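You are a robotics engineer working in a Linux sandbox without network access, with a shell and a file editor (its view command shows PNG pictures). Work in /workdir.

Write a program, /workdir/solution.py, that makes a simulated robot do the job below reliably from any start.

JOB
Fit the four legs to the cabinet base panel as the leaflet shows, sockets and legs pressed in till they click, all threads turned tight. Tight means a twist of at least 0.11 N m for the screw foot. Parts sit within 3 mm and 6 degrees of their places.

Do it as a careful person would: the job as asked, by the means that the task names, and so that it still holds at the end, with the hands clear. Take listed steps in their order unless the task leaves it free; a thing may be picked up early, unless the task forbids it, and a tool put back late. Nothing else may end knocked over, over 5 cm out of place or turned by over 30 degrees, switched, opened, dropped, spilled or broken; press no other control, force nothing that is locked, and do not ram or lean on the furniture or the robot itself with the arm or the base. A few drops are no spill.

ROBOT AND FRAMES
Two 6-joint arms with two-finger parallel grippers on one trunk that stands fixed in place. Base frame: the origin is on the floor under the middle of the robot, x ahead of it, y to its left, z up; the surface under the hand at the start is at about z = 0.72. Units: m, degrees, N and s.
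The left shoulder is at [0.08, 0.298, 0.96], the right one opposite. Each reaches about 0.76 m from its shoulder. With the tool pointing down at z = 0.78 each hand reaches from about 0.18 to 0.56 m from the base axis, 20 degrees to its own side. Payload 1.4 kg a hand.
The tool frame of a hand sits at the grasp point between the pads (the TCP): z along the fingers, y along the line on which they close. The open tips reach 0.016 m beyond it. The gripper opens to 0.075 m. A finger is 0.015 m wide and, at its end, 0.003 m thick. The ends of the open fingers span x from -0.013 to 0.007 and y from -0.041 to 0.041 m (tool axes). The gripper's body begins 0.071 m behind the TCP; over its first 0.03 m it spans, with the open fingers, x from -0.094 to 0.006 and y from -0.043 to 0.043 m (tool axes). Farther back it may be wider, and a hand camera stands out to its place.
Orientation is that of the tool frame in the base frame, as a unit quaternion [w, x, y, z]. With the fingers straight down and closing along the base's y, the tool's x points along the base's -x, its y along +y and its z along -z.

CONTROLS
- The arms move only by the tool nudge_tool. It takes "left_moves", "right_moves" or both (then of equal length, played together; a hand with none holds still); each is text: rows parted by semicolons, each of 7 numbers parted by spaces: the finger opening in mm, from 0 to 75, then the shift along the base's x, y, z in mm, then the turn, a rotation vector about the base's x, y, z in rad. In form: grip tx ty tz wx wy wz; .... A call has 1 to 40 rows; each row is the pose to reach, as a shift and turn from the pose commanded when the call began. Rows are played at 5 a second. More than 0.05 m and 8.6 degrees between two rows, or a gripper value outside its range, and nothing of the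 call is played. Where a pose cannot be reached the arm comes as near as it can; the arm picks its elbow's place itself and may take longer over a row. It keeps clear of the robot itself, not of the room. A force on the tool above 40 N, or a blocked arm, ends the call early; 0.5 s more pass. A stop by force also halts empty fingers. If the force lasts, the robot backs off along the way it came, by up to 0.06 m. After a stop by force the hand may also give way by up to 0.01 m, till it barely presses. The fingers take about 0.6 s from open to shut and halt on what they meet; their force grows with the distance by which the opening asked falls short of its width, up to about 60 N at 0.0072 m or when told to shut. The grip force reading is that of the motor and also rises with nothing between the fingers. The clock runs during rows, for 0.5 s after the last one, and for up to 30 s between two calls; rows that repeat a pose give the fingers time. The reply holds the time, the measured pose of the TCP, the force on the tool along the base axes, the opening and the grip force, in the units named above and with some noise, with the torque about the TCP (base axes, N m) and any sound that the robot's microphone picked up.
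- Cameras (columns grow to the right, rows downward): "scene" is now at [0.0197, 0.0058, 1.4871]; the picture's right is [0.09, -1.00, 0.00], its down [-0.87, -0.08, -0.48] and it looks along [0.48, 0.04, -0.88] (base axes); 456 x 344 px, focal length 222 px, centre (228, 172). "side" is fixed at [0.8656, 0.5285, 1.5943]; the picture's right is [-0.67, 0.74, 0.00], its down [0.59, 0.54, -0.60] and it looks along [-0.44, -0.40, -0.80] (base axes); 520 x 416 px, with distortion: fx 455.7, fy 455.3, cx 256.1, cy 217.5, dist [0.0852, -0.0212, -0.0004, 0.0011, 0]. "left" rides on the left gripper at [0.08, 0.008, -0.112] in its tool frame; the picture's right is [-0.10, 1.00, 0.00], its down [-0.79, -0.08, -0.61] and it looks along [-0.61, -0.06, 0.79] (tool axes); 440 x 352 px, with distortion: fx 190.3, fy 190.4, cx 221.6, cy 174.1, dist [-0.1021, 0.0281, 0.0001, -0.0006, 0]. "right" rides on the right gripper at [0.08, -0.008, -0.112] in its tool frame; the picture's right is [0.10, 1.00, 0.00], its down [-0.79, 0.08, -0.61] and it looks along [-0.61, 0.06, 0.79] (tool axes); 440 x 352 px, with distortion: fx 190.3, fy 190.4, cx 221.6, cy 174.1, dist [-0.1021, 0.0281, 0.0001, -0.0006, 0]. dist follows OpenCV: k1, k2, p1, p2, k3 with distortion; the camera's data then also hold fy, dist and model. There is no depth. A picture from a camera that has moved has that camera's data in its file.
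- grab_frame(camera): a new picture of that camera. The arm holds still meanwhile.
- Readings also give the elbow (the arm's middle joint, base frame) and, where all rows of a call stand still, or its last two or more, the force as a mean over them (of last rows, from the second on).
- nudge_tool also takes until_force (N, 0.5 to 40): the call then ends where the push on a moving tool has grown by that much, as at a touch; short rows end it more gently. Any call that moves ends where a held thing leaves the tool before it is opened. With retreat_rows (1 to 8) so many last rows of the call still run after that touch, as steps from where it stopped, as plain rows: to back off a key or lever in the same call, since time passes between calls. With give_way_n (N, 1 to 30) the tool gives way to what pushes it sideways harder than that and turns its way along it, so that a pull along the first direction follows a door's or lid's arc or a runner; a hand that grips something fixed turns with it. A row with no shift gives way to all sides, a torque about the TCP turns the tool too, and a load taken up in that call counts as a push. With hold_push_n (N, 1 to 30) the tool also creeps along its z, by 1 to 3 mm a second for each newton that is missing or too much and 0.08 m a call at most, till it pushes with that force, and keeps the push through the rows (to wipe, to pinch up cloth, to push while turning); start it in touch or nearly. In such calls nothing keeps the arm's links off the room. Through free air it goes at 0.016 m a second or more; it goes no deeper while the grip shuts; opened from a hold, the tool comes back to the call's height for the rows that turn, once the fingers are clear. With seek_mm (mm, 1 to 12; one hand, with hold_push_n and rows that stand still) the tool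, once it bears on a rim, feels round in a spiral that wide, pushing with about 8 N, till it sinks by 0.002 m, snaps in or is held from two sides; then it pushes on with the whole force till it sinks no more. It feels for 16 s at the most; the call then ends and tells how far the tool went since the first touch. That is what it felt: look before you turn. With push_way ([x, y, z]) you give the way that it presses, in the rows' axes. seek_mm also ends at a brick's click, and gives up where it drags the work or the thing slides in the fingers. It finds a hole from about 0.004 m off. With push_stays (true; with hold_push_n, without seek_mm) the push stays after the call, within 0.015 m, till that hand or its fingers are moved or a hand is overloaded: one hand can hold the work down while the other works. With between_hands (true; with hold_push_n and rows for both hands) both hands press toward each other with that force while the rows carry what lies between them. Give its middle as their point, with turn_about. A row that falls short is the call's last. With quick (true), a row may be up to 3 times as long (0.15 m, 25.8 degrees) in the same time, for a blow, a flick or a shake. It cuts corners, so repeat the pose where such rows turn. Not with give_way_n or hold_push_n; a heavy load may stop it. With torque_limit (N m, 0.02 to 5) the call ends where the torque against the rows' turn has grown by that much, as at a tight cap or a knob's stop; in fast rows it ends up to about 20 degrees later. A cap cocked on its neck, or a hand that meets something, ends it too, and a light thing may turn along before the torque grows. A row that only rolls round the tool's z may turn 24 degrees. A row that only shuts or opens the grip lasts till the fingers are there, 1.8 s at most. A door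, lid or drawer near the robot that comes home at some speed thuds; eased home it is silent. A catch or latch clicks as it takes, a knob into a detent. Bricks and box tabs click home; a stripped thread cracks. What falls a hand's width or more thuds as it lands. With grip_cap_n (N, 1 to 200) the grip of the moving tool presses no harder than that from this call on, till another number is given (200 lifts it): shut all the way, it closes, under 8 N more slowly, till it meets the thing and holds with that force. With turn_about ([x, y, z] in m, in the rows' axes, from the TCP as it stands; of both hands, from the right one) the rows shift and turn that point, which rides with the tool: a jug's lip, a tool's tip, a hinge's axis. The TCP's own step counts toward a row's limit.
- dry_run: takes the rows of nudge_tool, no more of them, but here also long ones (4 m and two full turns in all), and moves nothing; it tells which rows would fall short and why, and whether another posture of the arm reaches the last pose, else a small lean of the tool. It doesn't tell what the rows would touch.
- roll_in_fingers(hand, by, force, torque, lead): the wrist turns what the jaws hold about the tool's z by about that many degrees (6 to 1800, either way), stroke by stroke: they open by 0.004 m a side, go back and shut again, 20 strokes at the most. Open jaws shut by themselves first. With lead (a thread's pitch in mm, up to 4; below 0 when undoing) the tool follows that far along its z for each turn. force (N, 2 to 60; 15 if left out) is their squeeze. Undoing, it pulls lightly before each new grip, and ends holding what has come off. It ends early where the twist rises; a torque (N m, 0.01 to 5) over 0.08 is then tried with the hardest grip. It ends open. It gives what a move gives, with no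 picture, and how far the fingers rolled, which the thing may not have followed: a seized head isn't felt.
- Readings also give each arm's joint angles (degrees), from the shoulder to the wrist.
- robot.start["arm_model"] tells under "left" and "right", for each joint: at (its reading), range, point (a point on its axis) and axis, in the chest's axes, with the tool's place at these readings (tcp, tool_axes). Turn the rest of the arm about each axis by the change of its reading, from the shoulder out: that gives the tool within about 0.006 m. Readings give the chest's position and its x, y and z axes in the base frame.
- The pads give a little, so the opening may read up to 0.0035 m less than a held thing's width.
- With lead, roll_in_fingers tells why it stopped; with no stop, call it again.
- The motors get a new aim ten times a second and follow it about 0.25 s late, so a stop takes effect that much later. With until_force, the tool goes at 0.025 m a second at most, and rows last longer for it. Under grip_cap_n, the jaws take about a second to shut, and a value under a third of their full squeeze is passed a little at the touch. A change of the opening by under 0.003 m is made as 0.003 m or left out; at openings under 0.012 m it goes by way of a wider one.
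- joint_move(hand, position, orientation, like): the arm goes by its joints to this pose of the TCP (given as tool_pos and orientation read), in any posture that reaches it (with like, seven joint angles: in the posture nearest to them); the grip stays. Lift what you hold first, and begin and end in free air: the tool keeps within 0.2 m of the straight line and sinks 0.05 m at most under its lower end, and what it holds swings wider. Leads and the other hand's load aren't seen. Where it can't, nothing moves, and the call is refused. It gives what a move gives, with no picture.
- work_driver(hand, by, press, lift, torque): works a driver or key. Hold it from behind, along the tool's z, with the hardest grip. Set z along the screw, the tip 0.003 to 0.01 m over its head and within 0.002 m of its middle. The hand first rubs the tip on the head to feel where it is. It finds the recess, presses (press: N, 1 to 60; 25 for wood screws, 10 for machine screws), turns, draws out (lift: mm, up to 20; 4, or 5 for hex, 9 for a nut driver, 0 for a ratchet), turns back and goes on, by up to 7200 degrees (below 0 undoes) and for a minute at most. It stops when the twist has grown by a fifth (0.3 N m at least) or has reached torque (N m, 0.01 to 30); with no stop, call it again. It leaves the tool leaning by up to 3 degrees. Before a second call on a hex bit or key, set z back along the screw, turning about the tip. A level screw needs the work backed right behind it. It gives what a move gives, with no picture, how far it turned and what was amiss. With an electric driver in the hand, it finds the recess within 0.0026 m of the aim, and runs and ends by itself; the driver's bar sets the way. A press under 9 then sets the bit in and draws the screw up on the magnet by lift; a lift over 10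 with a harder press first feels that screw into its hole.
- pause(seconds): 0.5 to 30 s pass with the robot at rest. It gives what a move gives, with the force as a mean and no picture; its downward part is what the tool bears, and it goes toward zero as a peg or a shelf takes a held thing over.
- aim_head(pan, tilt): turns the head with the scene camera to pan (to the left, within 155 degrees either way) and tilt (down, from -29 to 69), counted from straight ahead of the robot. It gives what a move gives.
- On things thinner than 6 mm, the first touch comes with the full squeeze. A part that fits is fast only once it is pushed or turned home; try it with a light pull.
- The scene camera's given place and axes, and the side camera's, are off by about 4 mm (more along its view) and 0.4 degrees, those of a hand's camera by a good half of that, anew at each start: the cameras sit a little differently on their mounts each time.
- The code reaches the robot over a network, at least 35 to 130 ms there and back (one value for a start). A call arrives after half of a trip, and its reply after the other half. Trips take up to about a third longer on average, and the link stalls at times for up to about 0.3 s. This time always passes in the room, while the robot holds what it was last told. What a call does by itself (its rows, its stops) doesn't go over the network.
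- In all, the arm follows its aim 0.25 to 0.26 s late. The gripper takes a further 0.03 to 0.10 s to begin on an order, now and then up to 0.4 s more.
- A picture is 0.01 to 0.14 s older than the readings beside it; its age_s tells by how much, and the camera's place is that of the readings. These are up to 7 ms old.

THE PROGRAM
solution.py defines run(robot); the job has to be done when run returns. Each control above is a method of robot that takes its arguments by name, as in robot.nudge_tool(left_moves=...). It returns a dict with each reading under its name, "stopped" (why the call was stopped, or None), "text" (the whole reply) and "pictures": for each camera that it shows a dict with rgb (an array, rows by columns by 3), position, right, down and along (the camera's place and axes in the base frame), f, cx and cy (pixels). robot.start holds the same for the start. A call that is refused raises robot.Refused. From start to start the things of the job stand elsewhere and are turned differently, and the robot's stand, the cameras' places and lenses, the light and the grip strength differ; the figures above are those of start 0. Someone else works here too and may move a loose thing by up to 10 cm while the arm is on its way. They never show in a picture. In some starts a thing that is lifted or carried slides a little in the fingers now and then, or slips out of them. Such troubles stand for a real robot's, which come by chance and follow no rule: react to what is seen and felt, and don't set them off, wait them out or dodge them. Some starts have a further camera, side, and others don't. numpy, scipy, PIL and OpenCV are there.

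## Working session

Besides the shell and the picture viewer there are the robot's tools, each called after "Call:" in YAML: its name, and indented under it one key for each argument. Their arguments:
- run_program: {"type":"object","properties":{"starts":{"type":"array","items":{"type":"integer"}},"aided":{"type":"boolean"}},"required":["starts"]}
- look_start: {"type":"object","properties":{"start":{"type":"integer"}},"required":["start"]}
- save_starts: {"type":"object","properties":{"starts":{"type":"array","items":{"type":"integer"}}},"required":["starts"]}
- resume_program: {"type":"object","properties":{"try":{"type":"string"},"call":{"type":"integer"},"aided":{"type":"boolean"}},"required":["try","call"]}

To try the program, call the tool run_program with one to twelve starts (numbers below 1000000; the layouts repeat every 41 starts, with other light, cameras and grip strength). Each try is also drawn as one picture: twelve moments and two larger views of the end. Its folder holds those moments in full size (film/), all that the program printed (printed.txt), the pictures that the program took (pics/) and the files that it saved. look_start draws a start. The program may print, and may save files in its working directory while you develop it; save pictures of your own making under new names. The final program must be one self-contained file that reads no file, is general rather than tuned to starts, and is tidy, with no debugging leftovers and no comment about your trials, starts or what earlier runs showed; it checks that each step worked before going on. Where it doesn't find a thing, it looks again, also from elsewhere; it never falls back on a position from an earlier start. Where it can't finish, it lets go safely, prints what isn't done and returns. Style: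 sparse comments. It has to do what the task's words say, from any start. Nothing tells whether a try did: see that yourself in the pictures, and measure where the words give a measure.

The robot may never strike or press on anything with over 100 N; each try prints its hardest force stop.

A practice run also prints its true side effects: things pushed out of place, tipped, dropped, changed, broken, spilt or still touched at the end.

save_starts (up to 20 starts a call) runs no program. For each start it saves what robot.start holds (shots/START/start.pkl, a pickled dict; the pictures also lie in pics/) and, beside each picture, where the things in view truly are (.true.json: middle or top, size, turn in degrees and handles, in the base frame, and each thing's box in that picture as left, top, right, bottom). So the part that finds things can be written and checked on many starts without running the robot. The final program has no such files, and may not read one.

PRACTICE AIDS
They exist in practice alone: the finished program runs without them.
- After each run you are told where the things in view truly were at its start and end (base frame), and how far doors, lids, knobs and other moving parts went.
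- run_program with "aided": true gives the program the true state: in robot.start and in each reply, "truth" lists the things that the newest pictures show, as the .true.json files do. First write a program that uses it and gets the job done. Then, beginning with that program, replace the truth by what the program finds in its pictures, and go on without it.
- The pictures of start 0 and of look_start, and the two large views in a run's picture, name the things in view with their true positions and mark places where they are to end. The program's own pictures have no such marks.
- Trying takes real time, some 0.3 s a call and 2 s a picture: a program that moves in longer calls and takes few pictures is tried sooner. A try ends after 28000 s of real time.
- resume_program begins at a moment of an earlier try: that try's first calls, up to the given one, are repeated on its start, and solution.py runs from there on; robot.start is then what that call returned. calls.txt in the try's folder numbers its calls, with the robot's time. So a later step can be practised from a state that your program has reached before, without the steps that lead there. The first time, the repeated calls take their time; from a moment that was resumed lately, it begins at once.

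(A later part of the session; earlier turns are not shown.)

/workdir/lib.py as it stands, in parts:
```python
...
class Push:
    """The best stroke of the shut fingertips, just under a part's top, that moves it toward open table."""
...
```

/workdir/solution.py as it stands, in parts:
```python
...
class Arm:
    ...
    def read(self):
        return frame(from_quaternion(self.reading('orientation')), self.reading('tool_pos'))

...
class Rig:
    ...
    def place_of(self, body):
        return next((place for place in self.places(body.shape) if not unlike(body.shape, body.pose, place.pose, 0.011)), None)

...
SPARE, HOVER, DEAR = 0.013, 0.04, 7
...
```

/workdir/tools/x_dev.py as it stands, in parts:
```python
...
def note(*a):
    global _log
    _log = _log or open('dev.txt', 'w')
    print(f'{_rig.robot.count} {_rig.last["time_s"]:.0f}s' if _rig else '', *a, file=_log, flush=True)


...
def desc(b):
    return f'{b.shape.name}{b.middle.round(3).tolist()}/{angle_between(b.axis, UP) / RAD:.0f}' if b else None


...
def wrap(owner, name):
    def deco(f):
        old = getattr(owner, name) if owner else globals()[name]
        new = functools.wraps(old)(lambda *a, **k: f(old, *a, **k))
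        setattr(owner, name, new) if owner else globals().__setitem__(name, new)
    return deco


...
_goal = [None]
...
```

```bash
cd /workdir && cat src/e_arm.py src/g_rig.py
```

```text
# ---------------------------------------------------------------- arms

class Setback(Exception):
    """A step did not work; the job goes on after a new look."""


OPEN = 0.075
FLIPPED = spin(np.pi, 1)
ROBOT_BED = Body(Shape('bed', [Solid((0.3, 0.46), -0.3, 0)], [loop(ring(4), 0, 1)], ANY), shift(-0.135, 0, 0.875))


def blend(A, B, f):
    return nudged(A, np.multiply.outer(f, gap(A, B)))


def step_sizes(poses):
    """Distance and angle from each pose to the next."""
    cos = (np.einsum('nij,nij->n', poses[1:, :3, :3], poses[:-1, :3, :3]) - 1) / 2
    return np.linalg.norm(np.diff(poses[:, :3, 3], axis=0), axis=1), np.arccos(np.clip(cos, -1, 1))


class Arm:
    def __init__(self, rig, side):
        self.rig, self.side, start = rig, side, rig.robot.start
        self.chain = Chain(start['arm_model'][side], np.array(start['chest position']))
        self.outward = 1 if side == 'left' else -1
        self.given_mount = inv(self.read) @ camera_pose(start['pictures'][side])
        self.mount = true_mount(start['pictures'][side], self.given_mount, self.opening)
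        self.grip, self.held, self.parked = OPEN, None, False

    @property
    def read(self):
        return frame(from_quaternion(self.reading('orientation')), self.reading('tool_pos'))

    @property
    def pose(self):
        return self.rig.calibration.true_pose(self.side, self.chain, self.read)

    @property
    def opening(self):
        return self.reading('gripper_width')

    def reading(self, name):
        return np.array(self.rig.last[f'{self.side}_{name}'], float)

    def to_read(self, pose):
        return self.rig.calibration.read_pose(self.side, self.chain, pose)

    def joints(self, pose):
        return self.chain.inverse(self.to_read(pose))

    def strain(self, pose):
        """Cost of a posture, high near the joints' limits and infinite beyond them."""
        slack = self.chain.slack(self.joints(pose)) / RAD
        return np.where(slack > 0, np.maximum(1 - slack / 25, 0) ** 2 + 3 * np.maximum(1 - slack / 5, 0), np.inf)

    def outline(self):
        points = hand_points(max(self.grip, self.opening))
        return np.vstack([points, self.held.surface]) if self.held else points

    def play(self, reads, grips=None, start=None, **options):
        """Run poses (as the arm reads them) as the rows of one call, counted from start or from where it is."""
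        before = self.read
        start = before if start is None else start
        grips = np.broadcast_to(self.grip if grips is None else grips, len(reads))
        rows = '; '.join(' '.join(f'{v:.5f}' for v in (1000 * g, *gap(start, T) * np.repeat([1000, 1], 3)))
                         for T, g in zip(reads, grips))
        reply = self.rig.call('nudge_tool', **{f'{self.side}_moves': rows}, **options)
        self.grip, self.parked = float(grips[-1]), False
        self.come_to_rest()
        moved = gap(before, self.read)
        self.rig.calibration.fade(self.side, np.linalg.norm(moved[:3]) + 0.15 * np.linalg.norm(moved[3:]))
        if self.held and self.opening < 0.75 * WIDTH[self.held.shape]:
            name, self.held = self.held.shape.name, None
            raise Setback(f'the {name} slipped out of the fingers')
        return reply

    def come_to_rest(self):
        """Wait till the arm stands still: it swings on for a while, above all when stretched out."""
        stretched = self.chain.inverse(self.read)[2] < 55 * RAD
        for _ in range(5):
            before = self.read
            self.rig.call('pause', seconds=1 if stretched else 0.5)
            if np.linalg.norm(gap(before, self.read)[:3]) < 0.0004:
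                break

    def paced(self, reads, step, angle):
        """Rows along a path that keep to these steps, hurry no joint and end softly, lest the links swing."""
        path = np.array([self.read, *reads])
        counts = (np.max(np.divide(step_sizes(path), [[step], [angle]]), 0) * 3 + 1).astype(int)
        path = np.vstack([path[:1]] + [blend(A, B, np.arange(1, n + 1) / n) for A, B, n in zip(path, path[1:], counts)])
        joints = np.abs(np.diff(self.chain.inverse(path), axis=0)).max(1)
        effort = np.r_[0, np.cumsum(np.max(np.divide([*step_sizes(path), joints], [[step], [angle], [9 * RAD]]), 0) + 1e-9)]
        marks = effort[-1] - np.r_[0, 0.12, 0.5, np.arange(1.2, effort[-1])]
        at = np.interp(marks[marks > 0][::-1], effort, np.arange(len(path))) - 1e-9
        return [blend(path[int(k)], path[int(k) + 1], k % 1) for k in np.maximum(at, 0)]

    def follow(self, reads, step=0.045, angle=8 * RAD, grip=None, **options):
        while len(reads):
            rows = self.paced(reads, step, angle)
            count = min(40, np.sum(np.cumsum(step_sizes(np.array([self.read] + rows))[1]) < 172 * RAD))
            reply = self.play(rows[:count], grip, **options)
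            reads = [] if reply['stopped'] else rows[count:]
        return reply

    def line(self, *poses, **options):
        return self.follow(self.to_read(np.array(poses)), **options)

    def settle(self, pose, within=0.0007):
        for _ in range(3):
            miss = gap(self.pose, pose)
            if np.linalg.norm(miss[:3] * [1, 1, 0.5]) < within and np.linalg.norm(miss[3:]) < 0.6 * RAD:
                break
            self.line(blend(self.pose, pose, 0.7 if np.linalg.norm(miss[:3]) < 0.002 else 1), step=0.02)

    def set_grip(self, opening, **options):
        return self.play([self.read], opening, **options)

    def route(self, goal):
        """Joint-space path to the goal that keeps clear of everything, by way of raised postures if need be."""
        def raised(q, k):
            return np.clip(q + np.array([0, -9, 0, 9, 0, 0]) * k * RAD, *self.chain.LIMITS)

        def clearance(q):
            tools = self.rig.calibration.true_pose(self.side, self.chain, self.chain.forward(q)[0])
            return self.rig.headroom(carry(tools, outline)).min(-1)

        outline = self.outline()
        first, last = self.chain.inverse(self.read), self.joints(goal)
        ends = clearance(np.array([first, last])) - 0.003
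        best = (-np.inf, None)
        for a, b in ((0, 0), (1, 0), (0, 1), (1, 1), (2, 1), (1, 2), (2, 2), (3, 3), (4, 4)):
            stops = [first] + [raised(q, k) for q, k in ((first, a), (last, b)) if k] + [last]
            path = np.vstack([np.linspace(p, q, int(np.abs(q - p).max() / (2 * RAD)) + 2)[1:] for p, q in zip(stops, stops[1:])])
            away = np.abs(path[:, None] - [first, last]).max(-1)
            spare = (clearance(path) - np.minimum((ends + 0.04 * away).min(1), 0.025)).min()
            best = max(best, (spare, path), key=lambda option: option[0])
            if spare > 0:
                break
        if best[0] < -0.015:
            raise Setback('no clear way for the hand')
        return self.chain.forward(best[1])[0]

    def travel(self, goal, grip=None):
        for other in self.rig.arms:
            if other is not self:
                other.park()
        reply = self.follow(self.route(goal), grip=grip)
        if np.linalg.norm(self.pose[:3, 3] - goal[:3, 3]) > 0.02:
            raise Setback(f"the {self.side} hand stopped on its way ({reply['stopped']})")

    def park(self):
        if not self.parked:
            self.parked = True
            try:
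                self.travel(shift(*self.chain.base + [0.05, 0.19 * self.outward, 0.04]) @ spin(self.outward * 70 * RAD) @ FLIPPED)
            finally:
                self.parked = True

    def snap(self):
        """Take a picture and refine the calibration with the slabs in it."""
        calibration = self.rig.calibration
        view = View(self.rig.call('grab_frame', camera=self.side)['pictures'][self.side])
        read = view.pose @ inv(self.given_mount)

        def locate():
            view.tool = calibration.true_pose(self.side, self.chain, read)
            view.pose = view.tool @ self.mount
            view.held = [Body(self.held.shape, view.tool @ self.held.pose)] if self.held else []

        locate()
        view.block_gripper(view.tool, self.opening)
        slopes = calibration.arm_slopes(self.side, self.chain, read, view.eye)
        view.support = calibration.absorb(view, locate, slopes, self.rig.parts)
        return view

    def look(self, slab=None):
        """A view in which the given slab is found, if need be some way off."""
        calibration = self.rig.calibration
        before = calibration.x.copy(), calibration.cov.copy()
        for doubt, least in ((0, 0.6), (0.001, 0.6), (0.004, 0.6), (0.012, 0.5)):
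            if doubt:
                calibration.loosen(slab, doubt, 8 * doubt)
                calibration.jolt(self.side)
            view = self.snap()
            if slab not in view.support or share(view.support[slab]) > least:
                return view
            calibration.x, calibration.cov = before[0].copy(), before[1].copy()
        raise Setback(f'the {calibration.SHAPES[slab].name} is not where it was')

    def viewpoint(self, target, distance, earlier, along):
        """Cost and tool pose for seeing a point ahead of the fingertips, from another side than the earlier views."""
        axes = leaning(ball_of_axes(12 * RAD, 48 * RAD))[:, None]
        tools = (frame(axes) @ spin(np.arange(0, 360, 15) * RAD) @ FLIPPED).reshape(-1, 4, 4)
        sight = rotate(tools @ self.mount, unit(np.array([0, -0.42, 1])))
        tools[:, :3, 3] = target - distance * sight - rotate(tools, self.mount[:3, 3])
        cost = self.strain(tools) + ((angle_between(sight, -UP) - 25 * RAD) / (20 * RAD)) ** 2
        cost += 0.3 * np.abs(self.joints(tools) - self.chain.inverse(self.read))[:, 3:].max(1)
        for view in earlier:
            cost += 4 * np.maximum(1 - angle_between(sight, target - view.eye) / (40 * RAD), 0)
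        if along is not None:
            cost += 8 * np.maximum(1 - np.abs(dot(sight, along)) / 0.6, 0)
        best = np.argsort(cost)[:250]
        room = self.rig.headroom(carry(tools[best], self.outline())).min(1)
        cost = np.where(room > 0.02, cost[best], np.inf)
        for body in self.rig.bodies():
            if body.distance(target) > 0.012:
                cost += 3 * body.hides(target + 0 * sight[best], target - distance * sight[best])
        return cost.min(), tools[best[cost.argmin()]]

    def look_at(self, target, distance, earlier=(), along=None, slab=None):
        for farther in (1, 1.15, 1.35, 1.7):
            cost, tool = self.viewpoint(target, distance * farther, earlier, along)
            if np.isfinite(cost):
                self.travel(tool, OPEN)
                return self.look(slab)
        raise Setback('no place to look from')


class Rig:
    """The robot with what it knows of the table."""

    def __init__(self, robot):
        self.robot, self.last = robot, robot.start
        self.calibration = Calibration(0.72)
        self.parts, self.area, self.leaflet, self.clicks = [], None, None, 0
        self.unsure = self.muddled = True
        self.arms = [Arm(self, 'left'), Arm(self, 'right')]

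    def call(self, name, **arguments):
        reply = getattr(self.robot, name)(**arguments)
        if 'left_tool_pos' in reply:
            self.last = reply
        self.clicks += any(sound in str(reply.get('heard')) for sound in ('snap', 'click'))
        return reply

    def bodies(self, but=None):
        return self.calibration.slabs() + [part for part in self.parts if part is not but]

    def missing(self):
        known = [body.shape for body in self.parts + [arm.held for arm in self.arms if arm.held]]
        return [shape for shape in SET_HEIGHT if known.count(shape) < 4]

    def nearest_arm(self, place):
        return min(self.arms, key=lambda arm: np.linalg.norm((place - arm.chain.base)[:2]))

    def open_seats(self, shape):
        """The places still to be filled with parts of this shape."""
        filled = [part.seat for part in self.parts if part.shape is shape]
        panel = self.calibration.slab(0).pose
        return [Part(shape, panel @ shift(*at + SET_HEIGHT[shape] * UP), self.calibration, 0, seat)
                for seat, at in enumerate(PANEL.seats) if seat not in filled]

    def places(self, shape):
        """Where a part of this shape may stand sunk in: the boards' slots and the open seats."""
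        return [Part(shape, self.calibration.slab(i).pose @ slot, self.calibration, i)
                for i in (1, 2) for kind, slot in BOARD_SLOTS if kind is shape] + self.open_seats(shape)

    def place_of(self, body):
        return next((place for place in self.places(body.shape) if not unlike(body.shape, body.pose, place.pose, 0.011)), None)

    def slab_under(self, point):
        slabs = enumerate(self.calibration.slabs())
        return next((i for i, slab in slabs if slab.distance(np.r_[point[:2], slab.middle[2]]) < 0), None)

    def ground(self, point):
        """The place on the table or a slab that lies plumb with a point."""
        i = self.slab_under(point)
        return np.r_[point[:2], self.calibration.table if i is None else self.calibration.slab(i).pose[2, 3]]

    def clearance(self, P, but=None):
        """Distance of points from the table and all that is known to stand on it."""
        height = P[..., 2] - self.calibration.table
        room = np.minimum(height, ROBOT_BED.distance(P))
        if self.area is None:
            return room
        low, high = P.reshape(-1, 3).min(0), P.reshape(-1, 3).max(0)
        for body in self.bodies(but):
            middle, reach = body.middle, body.shape.radius + 0.04
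            if np.linalg.norm(middle - np.clip(middle, low, high)) < reach:
                near = (np.abs(P - middle) < reach).all(-1)
                room[near] = np.minimum(room[near], body.distance(P[near]))
        return np.minimum(room, self.margin(P))

    def margin(self, P):
        """Distance of points from the leaflet, which leans back behind the panel, and from what flanks the free area."""
        height, (x, y) = P[..., 2] - self.calibration.table, self.leaflet
        leaflet = np.maximum.reduce([0.92 * (x - P[..., 0]) + 0.39 * height, height - 0.28, np.abs(P[..., 1] - y) - 0.31])
        return np.minimum(leaflet, np.maximum(inside(self.area, P), height - 0.10))

    def headroom(self, P):
        """Clearance for a hand on its way, which stays high while parts are unaccounted for."""
        return np.minimum(self.clearance(P), P[..., 2] - self.calibration.table - (0.085 if self.missing() else 0.025))

    def overview(self):
        """A scan of the whole table with the arms out of the way."""
        for arm in self.arms:
            arm.park()
        if np.abs(np.array(self.last['head pan, tilt']) - [0, 60]).max() > 1:
            self.call('aim_head', pan=0, tilt=60)
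        calibration = self.calibration
        view = View(self.call('grab_frame', camera='scene')['pictures']['scene'])
        given, slopes = view.pose, np.eye(76)[calibration.HEAD]

        def locate():
            view.pose = nudged(given, calibration.x[calibration.HEAD])

        def lost(least):
            view.support = calibration.absorb(view, locate, slopes, self.parts)
            return [i for i in range(3) if i not in view.support or share(view.support[i]) < least]

        locate()
        for i in range(3):
            calibration.loosen(i, 0.002, 1 * RAD)
        moved = lost(0.55)
        if moved:
            places = find_slabs(view, calibration.table)
            for i in moved:
                calibration.place_slab(i, places[i])
            if 0 in lost(0.4):
                raise Setback('the panel cannot be made out')
        if self.leaflet is None:
            self.leaflet = calibration.slab(0).surface[:, 0].max() + 0.015, calibration.slab(0).middle[1]
        scan = Scan(view, self)
        self.area = scan.free_area()
        return scan
```

```bash
cd /workdir && cat src/h_survey.py; cat tools/dev_build.sh; cat /tmp/faults.py; cat tools/x_dev.py | head -150
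```

```text
# ---------------------------------------------------------------- finding the parts

def rotations_of(shape):
    R = leaning(ball_of_axes(12 * RAD, 180 * RAD))
    return (R[:, None] @ spin(np.arange(0, 180, 15) * RAD)[:, :3, :3]).reshape(-1, 3, 3) if shape is SOCKET else R


def merit(held):
    return held[0] - 0.3 * held[1]


def can_rest(rig, body):
    """Whether a part could be there: in a slot or seat, or else borne by things that it does not sink into."""
    if rig.margin(body.middle) < 0 or any(part.distance(body.middle) < 0.002 for part in rig.parts):
        return False
    if rig.place_of(body):
        return True
    gaps = np.min([body.surface[:, 2] - rig.calibration.table] + [other.distance(body.surface) for other in rig.bodies()], 0)
    props = (body.surface[gaps < 0.006] - body.middle)[:, :2]
    return gaps.min() > -0.005 and len(props) > 0 and (props @ ring(12)[:, :2].T).max(0).min() > -0.008


def wooden(body, views, others):
    """Whether most of a body's surface shows the colour of wood."""
    P = carry(body.pose, body.shape.surface * [0.7, 0.7, 0.9])
    tones = np.vstack([view.tones[tuple(np.round(view.pixels(view.visible([P], others)[0])).astype(int).T[::-1])] for view in views])
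    return np.sum(tones[:, 1] > 0.25 * (tones[:, 0] + 20)) > 0.6 * len(tones)


def bead_marks(leg, views):
    """From 0 to 1, how plainly a leg shows rings at its bead and none elsewhere."""
    heights, ridges = np.arange(-0.0805, -0.004, 0.0015), 0
    for view in views:
        toward = unit(carry(inv(leg.pose), view.eye) * [1, 1, 0])
        q = view.pixels(carry(leg.pose, TUBE * rotate(spin(np.linspace(-0.9, 0.9, 24)), toward) + heights[:, None, None] * UP))
        bands = np.log(sample(view.grey, q) + 8).reshape(-1, 4, 6).mean(2)
        ridges += np.abs(np.diff(bands, 2, axis=0)).mean(1) * view.shows(q).all() / len(views)
    off = np.abs(heights[1:-1] - BEAD)
    return np.clip(ridges[off < 0.005].mean() / (np.percentile(ridges[off > 0.009], 70) + 0.002) / 2 - 0.5, 0, 1)


def worth(body, views, others):
    return merit(support(body, views, others)) + (15 * len(views) * bead_marks(body, views) if body.shape is LEG else 0)


def fit_resting(body, views, others):
    """Fit a body, exactly upright or level if it is nearly so. Tells whether it shows."""
    held = fit_body(body, views, others)
    upright = abs(body.axis[2]) > np.cos(4 * RAD)
    if upright or (body.shape is LEG and abs(body.axis[2]) < np.sin(6 * RAD)):
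        way = unit(body.axis * ([0, 0, 1] if upright else [1, 1, 0]))
        body.pose = swing(np.cross(body.axis, way), body.middle) @ body.pose
        held = fit_body(body, views, others, close_to(body.pose, 0.003, 0.003, 0.1 * RAD), (3, 2, 2))
    least = 0.45 if body.shape is not LEG else 0.55 if bead_marks(body, views) > 0.3 else 0.7 if upright else 1
    return share(held) > least and not wooden(body, views, others)


def tell_ends(leg, views, others):
    """The best readings of a leg's outline: either end on top, and anywhere along its axis."""
    return [max((Body(LEG, pose @ shift(z=z)) for z in np.arange(-0.024, 0.025, 0.002)), key=lambda b: worth(b, views, others))
            for pose in (leg.pose, leg.pose @ shift(z=-LEG_LENGTH) @ FLIPPED)]


def likeliest(rig, bodies, views):
    """The best among these bodies, once fitted and shaken about, that can rest where it is."""
    def rated(body):
        valid = fit_resting(body, views, others) and can_rest(rig, body)
        return worth(body, views, others), valid, body

    others, shakes = rig.bodies(), np.random.default_rng(0).normal(size=(8, 6)) * np.repeat([0.0015, 6 * RAD], 3)
    options = [rated(body) for body in bodies]
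    best = max(options, key=lambda option: option[0])[2]
    options += [rated(Body(best.shape, shift(*x[:3]) @ swing(x[3:], best.middle) @ best.pose)) for x in shakes]
    return max([(10, None)] + [(value, body) for value, valid, body in options if valid], key=lambda option: option[0])[1]


def possible_legs(rig, above, place):
    """Legs that lean at a place, or lie or stand around it: the place may be only a leg's shadow."""
    others = rig.bodies()
    legs = search_body(LEG, rotations_of(LEG), above, others, place + 0.012 * UP, (0.036, 0.036, 0.024), 3)
    for step in np.mgrid[-1:2, -1:2, :1].reshape(3, -1).T:
        spot = rig.ground(place + 0.044 * step)
        for axes, height in ((ring(72), TUBE), (np.array([UP, -UP]), LEG_LENGTH / 2)):
            legs += search_body(LEG, leaning(axes), above, others, spot + height * UP, (0.022, 0.022, 0), 1)
    return legs


def recognise(rig, views, place):
    """The missing part that best explains the edges around a place, or None."""
    others, above, bodies = rig.bodies(), [view.from_above(place) for view in views], []
    for shape in rig.missing():
        bodies += [Body(shape, sunk_in.pose) for sunk_in in rig.places(shape) if sunk_in.distance(place) < 0.02]
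        if shape is LEG:
            legs = sorted(possible_legs(rig, above, place), key=lambda leg: -merit(fit_body(leg, views, others)))
            bodies += [reading for leg in legs[:4] for reading in tell_ends(leg, views, others)]
        else:
            bodies += search_body(shape, rotations_of(shape), above, others, place + 0.004 * UP, (0.024, 0.024, 0.016), 6)
    return likeliest(rig, bodies, views)


def inspect(rig, place):
    """Look at a place from two or three sides and note the part there, if any."""
    arm, others = rig.nearest_arm(place), rig.bodies()
    views = [arm.look_at(place, 0.2)]
    dark, odd = Scan(views[0], rig).spots()
    place = next((spot for _, spot in dark + odd if np.linalg.norm(spot - place) < 0.04), place)
    views.append(arm.look_at(place, 0.2, views))
    body = recognise(rig, views, place)
    if body and (body.shape is LEG or share(support(body, views, others)) < 0.6):
        views.append(arm.look_at(body.middle, 0.18, views, body.axis if body.shape is LEG else None))
        body = likeliest(rig, tell_ends(body, views, others) if body.shape is LEG else [body], views)
    if body and share(support(body, views[-1:], others)) > 0.35:
        rig.parts.append(Part(body.shape, body.pose, rig.calibration, rig.slab_under(body.middle)))


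def check_places(rig, slab, places):
    """Note the parts that stand at these (shape, pose on the slab) places."""
    calibration, views = rig.calibration, []
    for aim, distance in ((0.5, 0.3), (1, 0.25)):
        target = carry(calibration.slab(slab).pose, np.mean([T[:3, 3] for _, T in places], 0))
        target[1] = aim * target[1] + (1 - aim) * calibration.slab(0).middle[1]
        views.append(rig.nearest_arm(target).look_at(target, distance, views, slab=slab))
    for shape, local in sorted(places, key=lambda place: -place[1][2, 3]):
        part = Part(shape, calibration.slab(slab).pose @ local, calibration, slab)
        if shape in rig.missing() and all(other.distance(part.middle) > 0 for other in rig.parts):
            held = fit_body(part, views, rig.bodies(), close_to(part.pose, 0.0015, 0.0005, 0.1 * RAD))
            if share(held) > 0.33 and not wooden(part, views, rig.bodies()):
                rig.parts.append(part)


def follow_up(rig, scan, least):
    """Inspect the spots of a scan, strongest first, while parts are missing."""
    tried = []
    while rig.missing() and len(tried) < 10:
        dark, odd = scan.spots()
        spots = [(s / 1.3, place) for s, place in odd]
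        if rig.missing() != [LEG]:
            spots = dark + spots
        spots = [place for s, place in spots if s > least and all(np.linalg.norm(place - t) > 0.035 for t in tried)]
        if not spots:
            return
        tried.append(spots[0])
        inspect(rig, spots[0])


def survey(rig):
    """Look, more closely each round, until all twelve parts are known."""
    for effort in range(4):
        afresh = effort == 2 or rig.muddled
        if afresh:
            rig.parts, rig.muddled = [part for part in rig.parts if part.seat is not None], False
            rig.calibration.forget()
        scan = rig.overview()
        if afresh or effort == 1:
            for slab in (1, 2):
                check_places(rig, slab, BOARD_SLOTS)
        follow_up(rig, scan, 1.2 if effort else 1.6)
        if effort == 1 and rig.missing():
            for seat in next((seats for seats in map(rig.open_seats, SET_HEIGHT) if seats), []):
                check_places(rig, 0, [(seat.shape, seat.local)])
        if effort == 3:
            for y, x in ((y, x) for y in np.arange(-0.6, 0.7, 0.24) for x in (0.33, 0.58)):
                place = np.array([x, y, rig.calibration.table])
                if rig.missing() and inside(rig.area, place) > -0.05:
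                    follow_up(rig, Scan(rig.nearest_arm(place).look_at(place, 0.3), rig), 1.4)
        if not rig.missing():
            break
    rig.unsure = False
#!/bin/bash
# usage: dev_build.sh [folder call]
cd /workdir
if [ -n "$1" ]; then echo "RESUME = ('$1', $2)" > /tmp/resume.py; else echo "RESUME = None" > /tmp/resume.py; fi
python3 tools/build.py tools/x_log.py /tmp/resume.py tools/x_dev.py $EXTRA


PATIENCE = 14
_count, _rng = {}, [None]


def _due(key, n):
    _count[key] = _count.get(key, 0) + 1
    return _count[key] == n


def _fool(rig, i, far):
    if _rng[0] is None:
        _rng[0] = np.random.default_rng(int(abs(rig.calibration.x[1]) * 1e6))
    a = _rng[0].uniform(0.5, 1.5) * np.pi
    d = [far * np.cos(a), far * np.sin(a), _rng[0].uniform(-15, 15) * RAD]
    rig.calibration.x[1 + 3 * i:4 + 3 * i] += d
    note('FAULT slab', i, np.round(d, 3).tolist())


@wrap(None, 'set_in')
def _(old, arm, goal):
    name = goal.shape.name
    if _due(('in', name), {'socket': 2, 'leg': 3, 'foot': 0}[name]):
        _fool(arm.rig, 0, {'socket': 0.07, 'leg': 0.04}[name])
    if _due(('drop', name), {'socket': 4, 'leg': 0, 'foot': 3}[name]):
        note('FAULT drop')
        arm.rig.call('nudge_tool', **{arm.side + '_moves': '70 0 0 0 0 0 0; 70 0 0 0 0 0 0; 70 0 0 0 0 0 0'})
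        arm.rig.call('nudge_tool', **{arm.side + '_moves': '70 0 0 20 0 0 0; 0 0 0 40 0 0 0; 0 0 0 40 0 0 0; 0 0 0 40 0 0 0; 0 0 0 40 0 0 0'})
    old(arm, goal)


@wrap(None, 'take')
def _(old, arm, part, hold):
    if part.slab in (1, 2) and part.shape is LEG and _due('take', 1):
        _fool(arm.rig, part.slab, 0.035)
    old(arm, part, hold)


@wrap(None, 'screw_tight')
def _(old, rig, foot):
    if _due('screw', 2):
        _fool(rig, 0, 0.03)
    old(rig, foot)


import functools, os, time
_log, _rig, _last_view = None, None, [None]


def note(*a):
    global _log
    _log = _log or open('dev.txt', 'w')
    print(f'{_rig.robot.count} {_rig.last["time_s"]:.0f}s' if _rig else '', *a, file=_log, flush=True)


def mg(A, B):
    return (gap(A, B) * np.repeat([1000, 1 / RAD], 3)).round(1)


def desc(b):
    return f'{b.shape.name}{b.middle.round(3).tolist()}/{angle_between(b.axis, UP) / RAD:.0f}' if b else None


def keep(label, view, bodies):
    _dump((label, view, [Body(b.shape, b.pose) for b in bodies]), f'view_{view.call:03d}.pkl')


def things():
    for n, k, o in _rig.robot.log[::-1]:
        if isinstance(o, dict) and 'truth' in o:
            return o['truth']
    return []


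def true_rel(body):
    """truth minus estimate of the middle, both relative to the panel"""
    T = things()
    p = [t for t in T if 'panel' in t['name']]
    c = [t for t in T if body.shape.name in t['name'].split()[-1]]
    if not p or not c:
        return ''
    P = shift(*p[0]['centre']) @ shift(z=0.009) @ spin(p[0]['yaw'] * RAD)
    E = _rig.calibration.slab(0).pose
    if dot(P[:3, 0], E[:3, 0]) < 0:
        P = P @ spin(np.pi)
    d = [(carry(E @ inv(P), t['centre']) - body.middle, t) for t in c]
    d, t = min(d, key=lambda x: np.linalg.norm(x[0]))
    return f"TRUE{(d * 1000).round(1)} tilt {t['tilt']} est {angle_between(body.axis, UP) / RAD:.1f}"


def wrap(owner, name):
    def deco(f):
        old = getattr(owner, name) if owner else globals()[name]
        new = functools.wraps(old)(lambda *a, **k: f(old, *a, **k))
        setattr(owner, name, new) if owner else globals().__setitem__(name, new)
    return deco


def shares(view):
    return ' '.join(f'{i}:{share(h):.2f}/{h[1]:.0f}' for i, h in view.support.items())


@wrap(Rig, 'call')
def _(old, rig, name, **k):
    global _rig
    _rig = rig
    r = old(rig, name, **k)
    if r.get('stopped') or r.get('heard'):
        side = 'left' if 'left_moves' in k else 'right'
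        note('  !', {a: b for a, b in k.items() if 'moves' not in a}, str(r.get('stopped'))[:110], r.get('heard'), r.get(side + '_contact_force'))
    return r


@wrap(Arm, 'snap')
def _(old, arm, *a, **k):
    v = old(arm, *a, **k)
    v.call = arm.rig.robot.count
    _last_view[0] = v
    keep('look', v, arm.rig.bodies() + v.held)
    low = [i for i, h in v.support.items() if share(h) < 0.6]
    if low:
        note('  look', shares(v))
    return v


@wrap(Rig, 'overview')
def _(old, rig):
    s = old(rig)
    s.view.call = rig.robot.count
    keep('overview', s.view, rig.bodies())
    note('overview', shares(s.view), 'missing', [x.name for x in rig.missing()])
    return s


@wrap(None, 'check_places')
def _(old, rig, slab, places):
    n = len(rig.parts)
    old(rig, slab, places)
    note('places', slab, ''.join(p.shape.name[0] for p in rig.parts[n:]), shares(_last_view[0]))


@wrap(None, 'inspect')
def _(old, rig, place):
    n, t0 = len(rig.parts), time.time()
    old(rig, place)
    b = rig.parts[-1] if len(rig.parts) > n else None
    note('inspect', place.round(3).tolist(), desc(b), b and f'{share(support(b, _last_view, rig.bodies(b))):.2f} {true_rel(b)}')
    keep('inspect', _last_view[0], [b] if b else [Body(FOOT, shift(*place))])


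@wrap(None, 'plan')
def _(old, rig, shape):
    t0 = time.process_time()
    m = old(rig, shape)
    if isinstance(m, Push):
        note('PLAN push', m.arm.side, desc(m.part), f'cost {m.cost:.2f}', m.path[[0, -1], :3, 3].round(3).tolist())
        return m
    tilt = [round(angle_between((b.pose @ m.hold)[:3, 2], -UP) / RAD) for b in (m.part, m.goal)]
    pitch = np.arctan2(-m.hold[2, 0], -m.hold[2, 2]) / RAD
    note('PLAN', m.arm.side, desc(m.part), '->', m.goal.seat, desc(m.goal), f'cost {m.cost:.2f} pitch {pitch:.0f} tool tilts {tilt} cpu {time.process_time() - t0:.1f}')
    return m


@wrap(None, 'confirm')
def _(old, arm, part):
    p0 = part.pose
    try:
        ok = old(arm, part)
        h = support(part, _last_view, arm.rig.bodies(part))
        note('  confirm', ok, f'{share(h):.2f}/{h[1]:.0f}', mg(p0, part.pose), true_rel(part))
        return ok
    finally:
        keep('confirm', _last_view[0], [part])


@wrap(None, 'look_in_hand')
def _(old, arm, *a):
    p0 = arm.held.pose
    try:
        ok = old(arm, *a)
        h = support(Body(arm.held.shape, _last_view[0].tool @ arm.held.pose), _last_view, arm.rig.bodies())
        note('  in hand', ok, f'{share(h):.2f}/{h[1]:.0f}', mg(p0, arm.held.pose), f'w {arm.opening * 1000:.1f}', shares(_last_view[0]), true_rel(Body(arm.held.shape, arm.pose @ arm.held.pose)))
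        return ok
    finally:
        if arm.held:
            keep('in hand', _last_view[0], [Body(arm.held.shape, _last_view[0].tool @ arm.held.pose)])


_goal = [None]


@wrap(None, 'set_in')
def _(old, arm, goal):
```

```bash
cd /workdir && sed -n 150,260p tools/x_dev.py; cat tools/brief.sh
```

```text
def _(old, arm, goal):
    _goal[0] = goal
    old(arm, goal)


@wrap(None, 'set_down')
def _(old, arm, goal):
    _goal[0] = goal
    old(arm, goal)


@wrap(None, 'push_down')
def _(old, arm, force, rows, **k):
    before = mg(_goal[0].pose, arm.pose @ arm.held.pose)
    r = old(arm, force, rows, **k)
    note('  push', force, k or '', before[:3], '->', mg(_goal[0].pose, arm.pose @ arm.held.pose), 'F', arm.reading('contact_force'))
    return r


@wrap(None, 'lean')
def _(old, arm, posture, give, before, force):
    r = old(arm, posture, give, before, force)
    note('  lean', force, mg(_goal[0].pose, arm.pose @ arm.held.pose), 'F', arm.reading('contact_force'), 'M', arm.reading('moment'))
    return r


@wrap(None, 'best_stroke')
def _(old, rig, foot):
    r = old(rig, foot)
    note('STROKE', r[0].side, np.round(np.array(r[1:]) / RAD))
    return r


@wrap(None, 'twist')
def _(old, arm, foot, angle, step, torque, *a):
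    r = old(arm, foot, angle, step, torque, *a)
    T = things()
    t = [t for t in T if 'foot' in t['name'] and np.linalg.norm(np.array(t['centre']) - foot.middle) < 0.03]
    note('  twist', round(foot.turned / RAD), 'by', round(r[0] / RAD, 1), r[1], 'M', arm.reading('moment'), 'F', arm.reading('contact_force'), f'w {arm.opening * 1000:.1f}',
         'panel', (arm.rig.calibration.x[1:4] * [1000, 1000, 1 / RAD]).round(1), [(x['centre'], x['yaw'], x['tilt']) for x in t], [(d * angle * 1000).round(1) for d in a])
    return r


@wrap(None, 'thread_left')
def _(old, arm, foot):
    r = old(arm, foot)
    note('  thread left', round(r / RAD), f'{share(support(foot, _last_view, arm.rig.bodies(foot))):.2f}')
    return r


@wrap(None, 'comes_free')
def _(old, arm):
    r = old(arm)
    note('  comes free', r, shares(_last_view[0]))
    return r


@wrap(None, 'advance')
def _(old, rig):
    _dump((rig, {}), f'state_{rig.robot.count}.pkl')
    note('-- state', rig.robot.count, f'real {time.time() - _t0:.0f}')
    try:
        return old(rig)
    except Exception as e:
        note('SETBACK', repr(e))
        raise


_t0 = time.time()
PATIENCE = 8


def run(robot):
    global _rig
    import pickle
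    np.set_printoptions(suppress=True, precision=2, linewidth=200)
    r = Logged(robot)
    try:
        if RESUME:
            _rig = restore(r, *RESUME)[0]
            _rig.last = robot.start
        else:
            _rig = Rig(r)
        work(_rig)
    finally:
        note('END', f'real {time.time() - _t0:.0f}')
        pickle.dump([(n, k, {a: b for a, b in o.items() if a != 'pictures'} if isinstance(o, dict) else o) for n, k, o in r.log], open('log.pkl', 'wb'))
#!/bin/bash
# brief.sh run [max lines]
grep -E "inspect|PLAN|SETBACK|places|END|passed its limit|thud" /workdir/runs/$1/dev.txt | sed -E 's/ cpu [0-9.]+//; s/None None/-/; s/Setback//' | cut -c1-150 | head -${2:-70}
```

```bash
cd /workdir && cp -r src bak/src_1045 && python3 - <<'E'
import re
p='tools/x_dev.py'
s=open(p).read()
s=s.replace("""def _(old, arm, force, rows, **k):
    before""","""def _(old, arm, force, rows, **k):
    if not arm.held or _goal[0] is None:
        note('  push (empty)', force)
        return old(arm, force, rows, **k)
    before""")
open(p,'w').write(s)
E
cat > /tmp/push.py <<'E'


PATIENCE = 14
_pushed = []


@wrap(None, 'plan')
def _(old, rig, shape):
    if len(_pushed) < 2:
        for part in rig.parts:
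            if part.seat is None and not rig.place_of(part) and part.shape not in _pushed:
                _pushed.append(part.shape)
                push = Push(rig, part)
                note('FORCED push', desc(part), push.cost)
                if push.cost < DEAR:
                    note('PLAN push', push.arm.side, desc(push.part), f'cost {push.cost:.2f}', push.path[[0, -1], :3, 3].round(3).tolist())
                    return push
    return old(rig, shape)
E
EXTRA=/tmp/push.py tools/dev_build.sh && tail -5 solution.py; cat tools/build.py
```

```text
                note('FORCED push', desc(part), push.cost)
                if push.cost < DEAR:
                    note('PLAN push', push.arm.side, desc(push.part), f'cost {push.cost:.2f}', push.path[[0, -1], :3, 3].round(3).tolist())
                    return push
    return old(rig, shape)
import glob,sys
src=''.join(open(f).read() for f in sorted(glob.glob('/workdir/src/[a-y]_*.py')))
open('/workdir/lib.py','w').write(src)
if len(sys.argv)>1:
    extra=''.join(open(f).read() for f in sys.argv[1:] if f!='final')
    open('/workdir/solution.py','w').write(src+extra)
```

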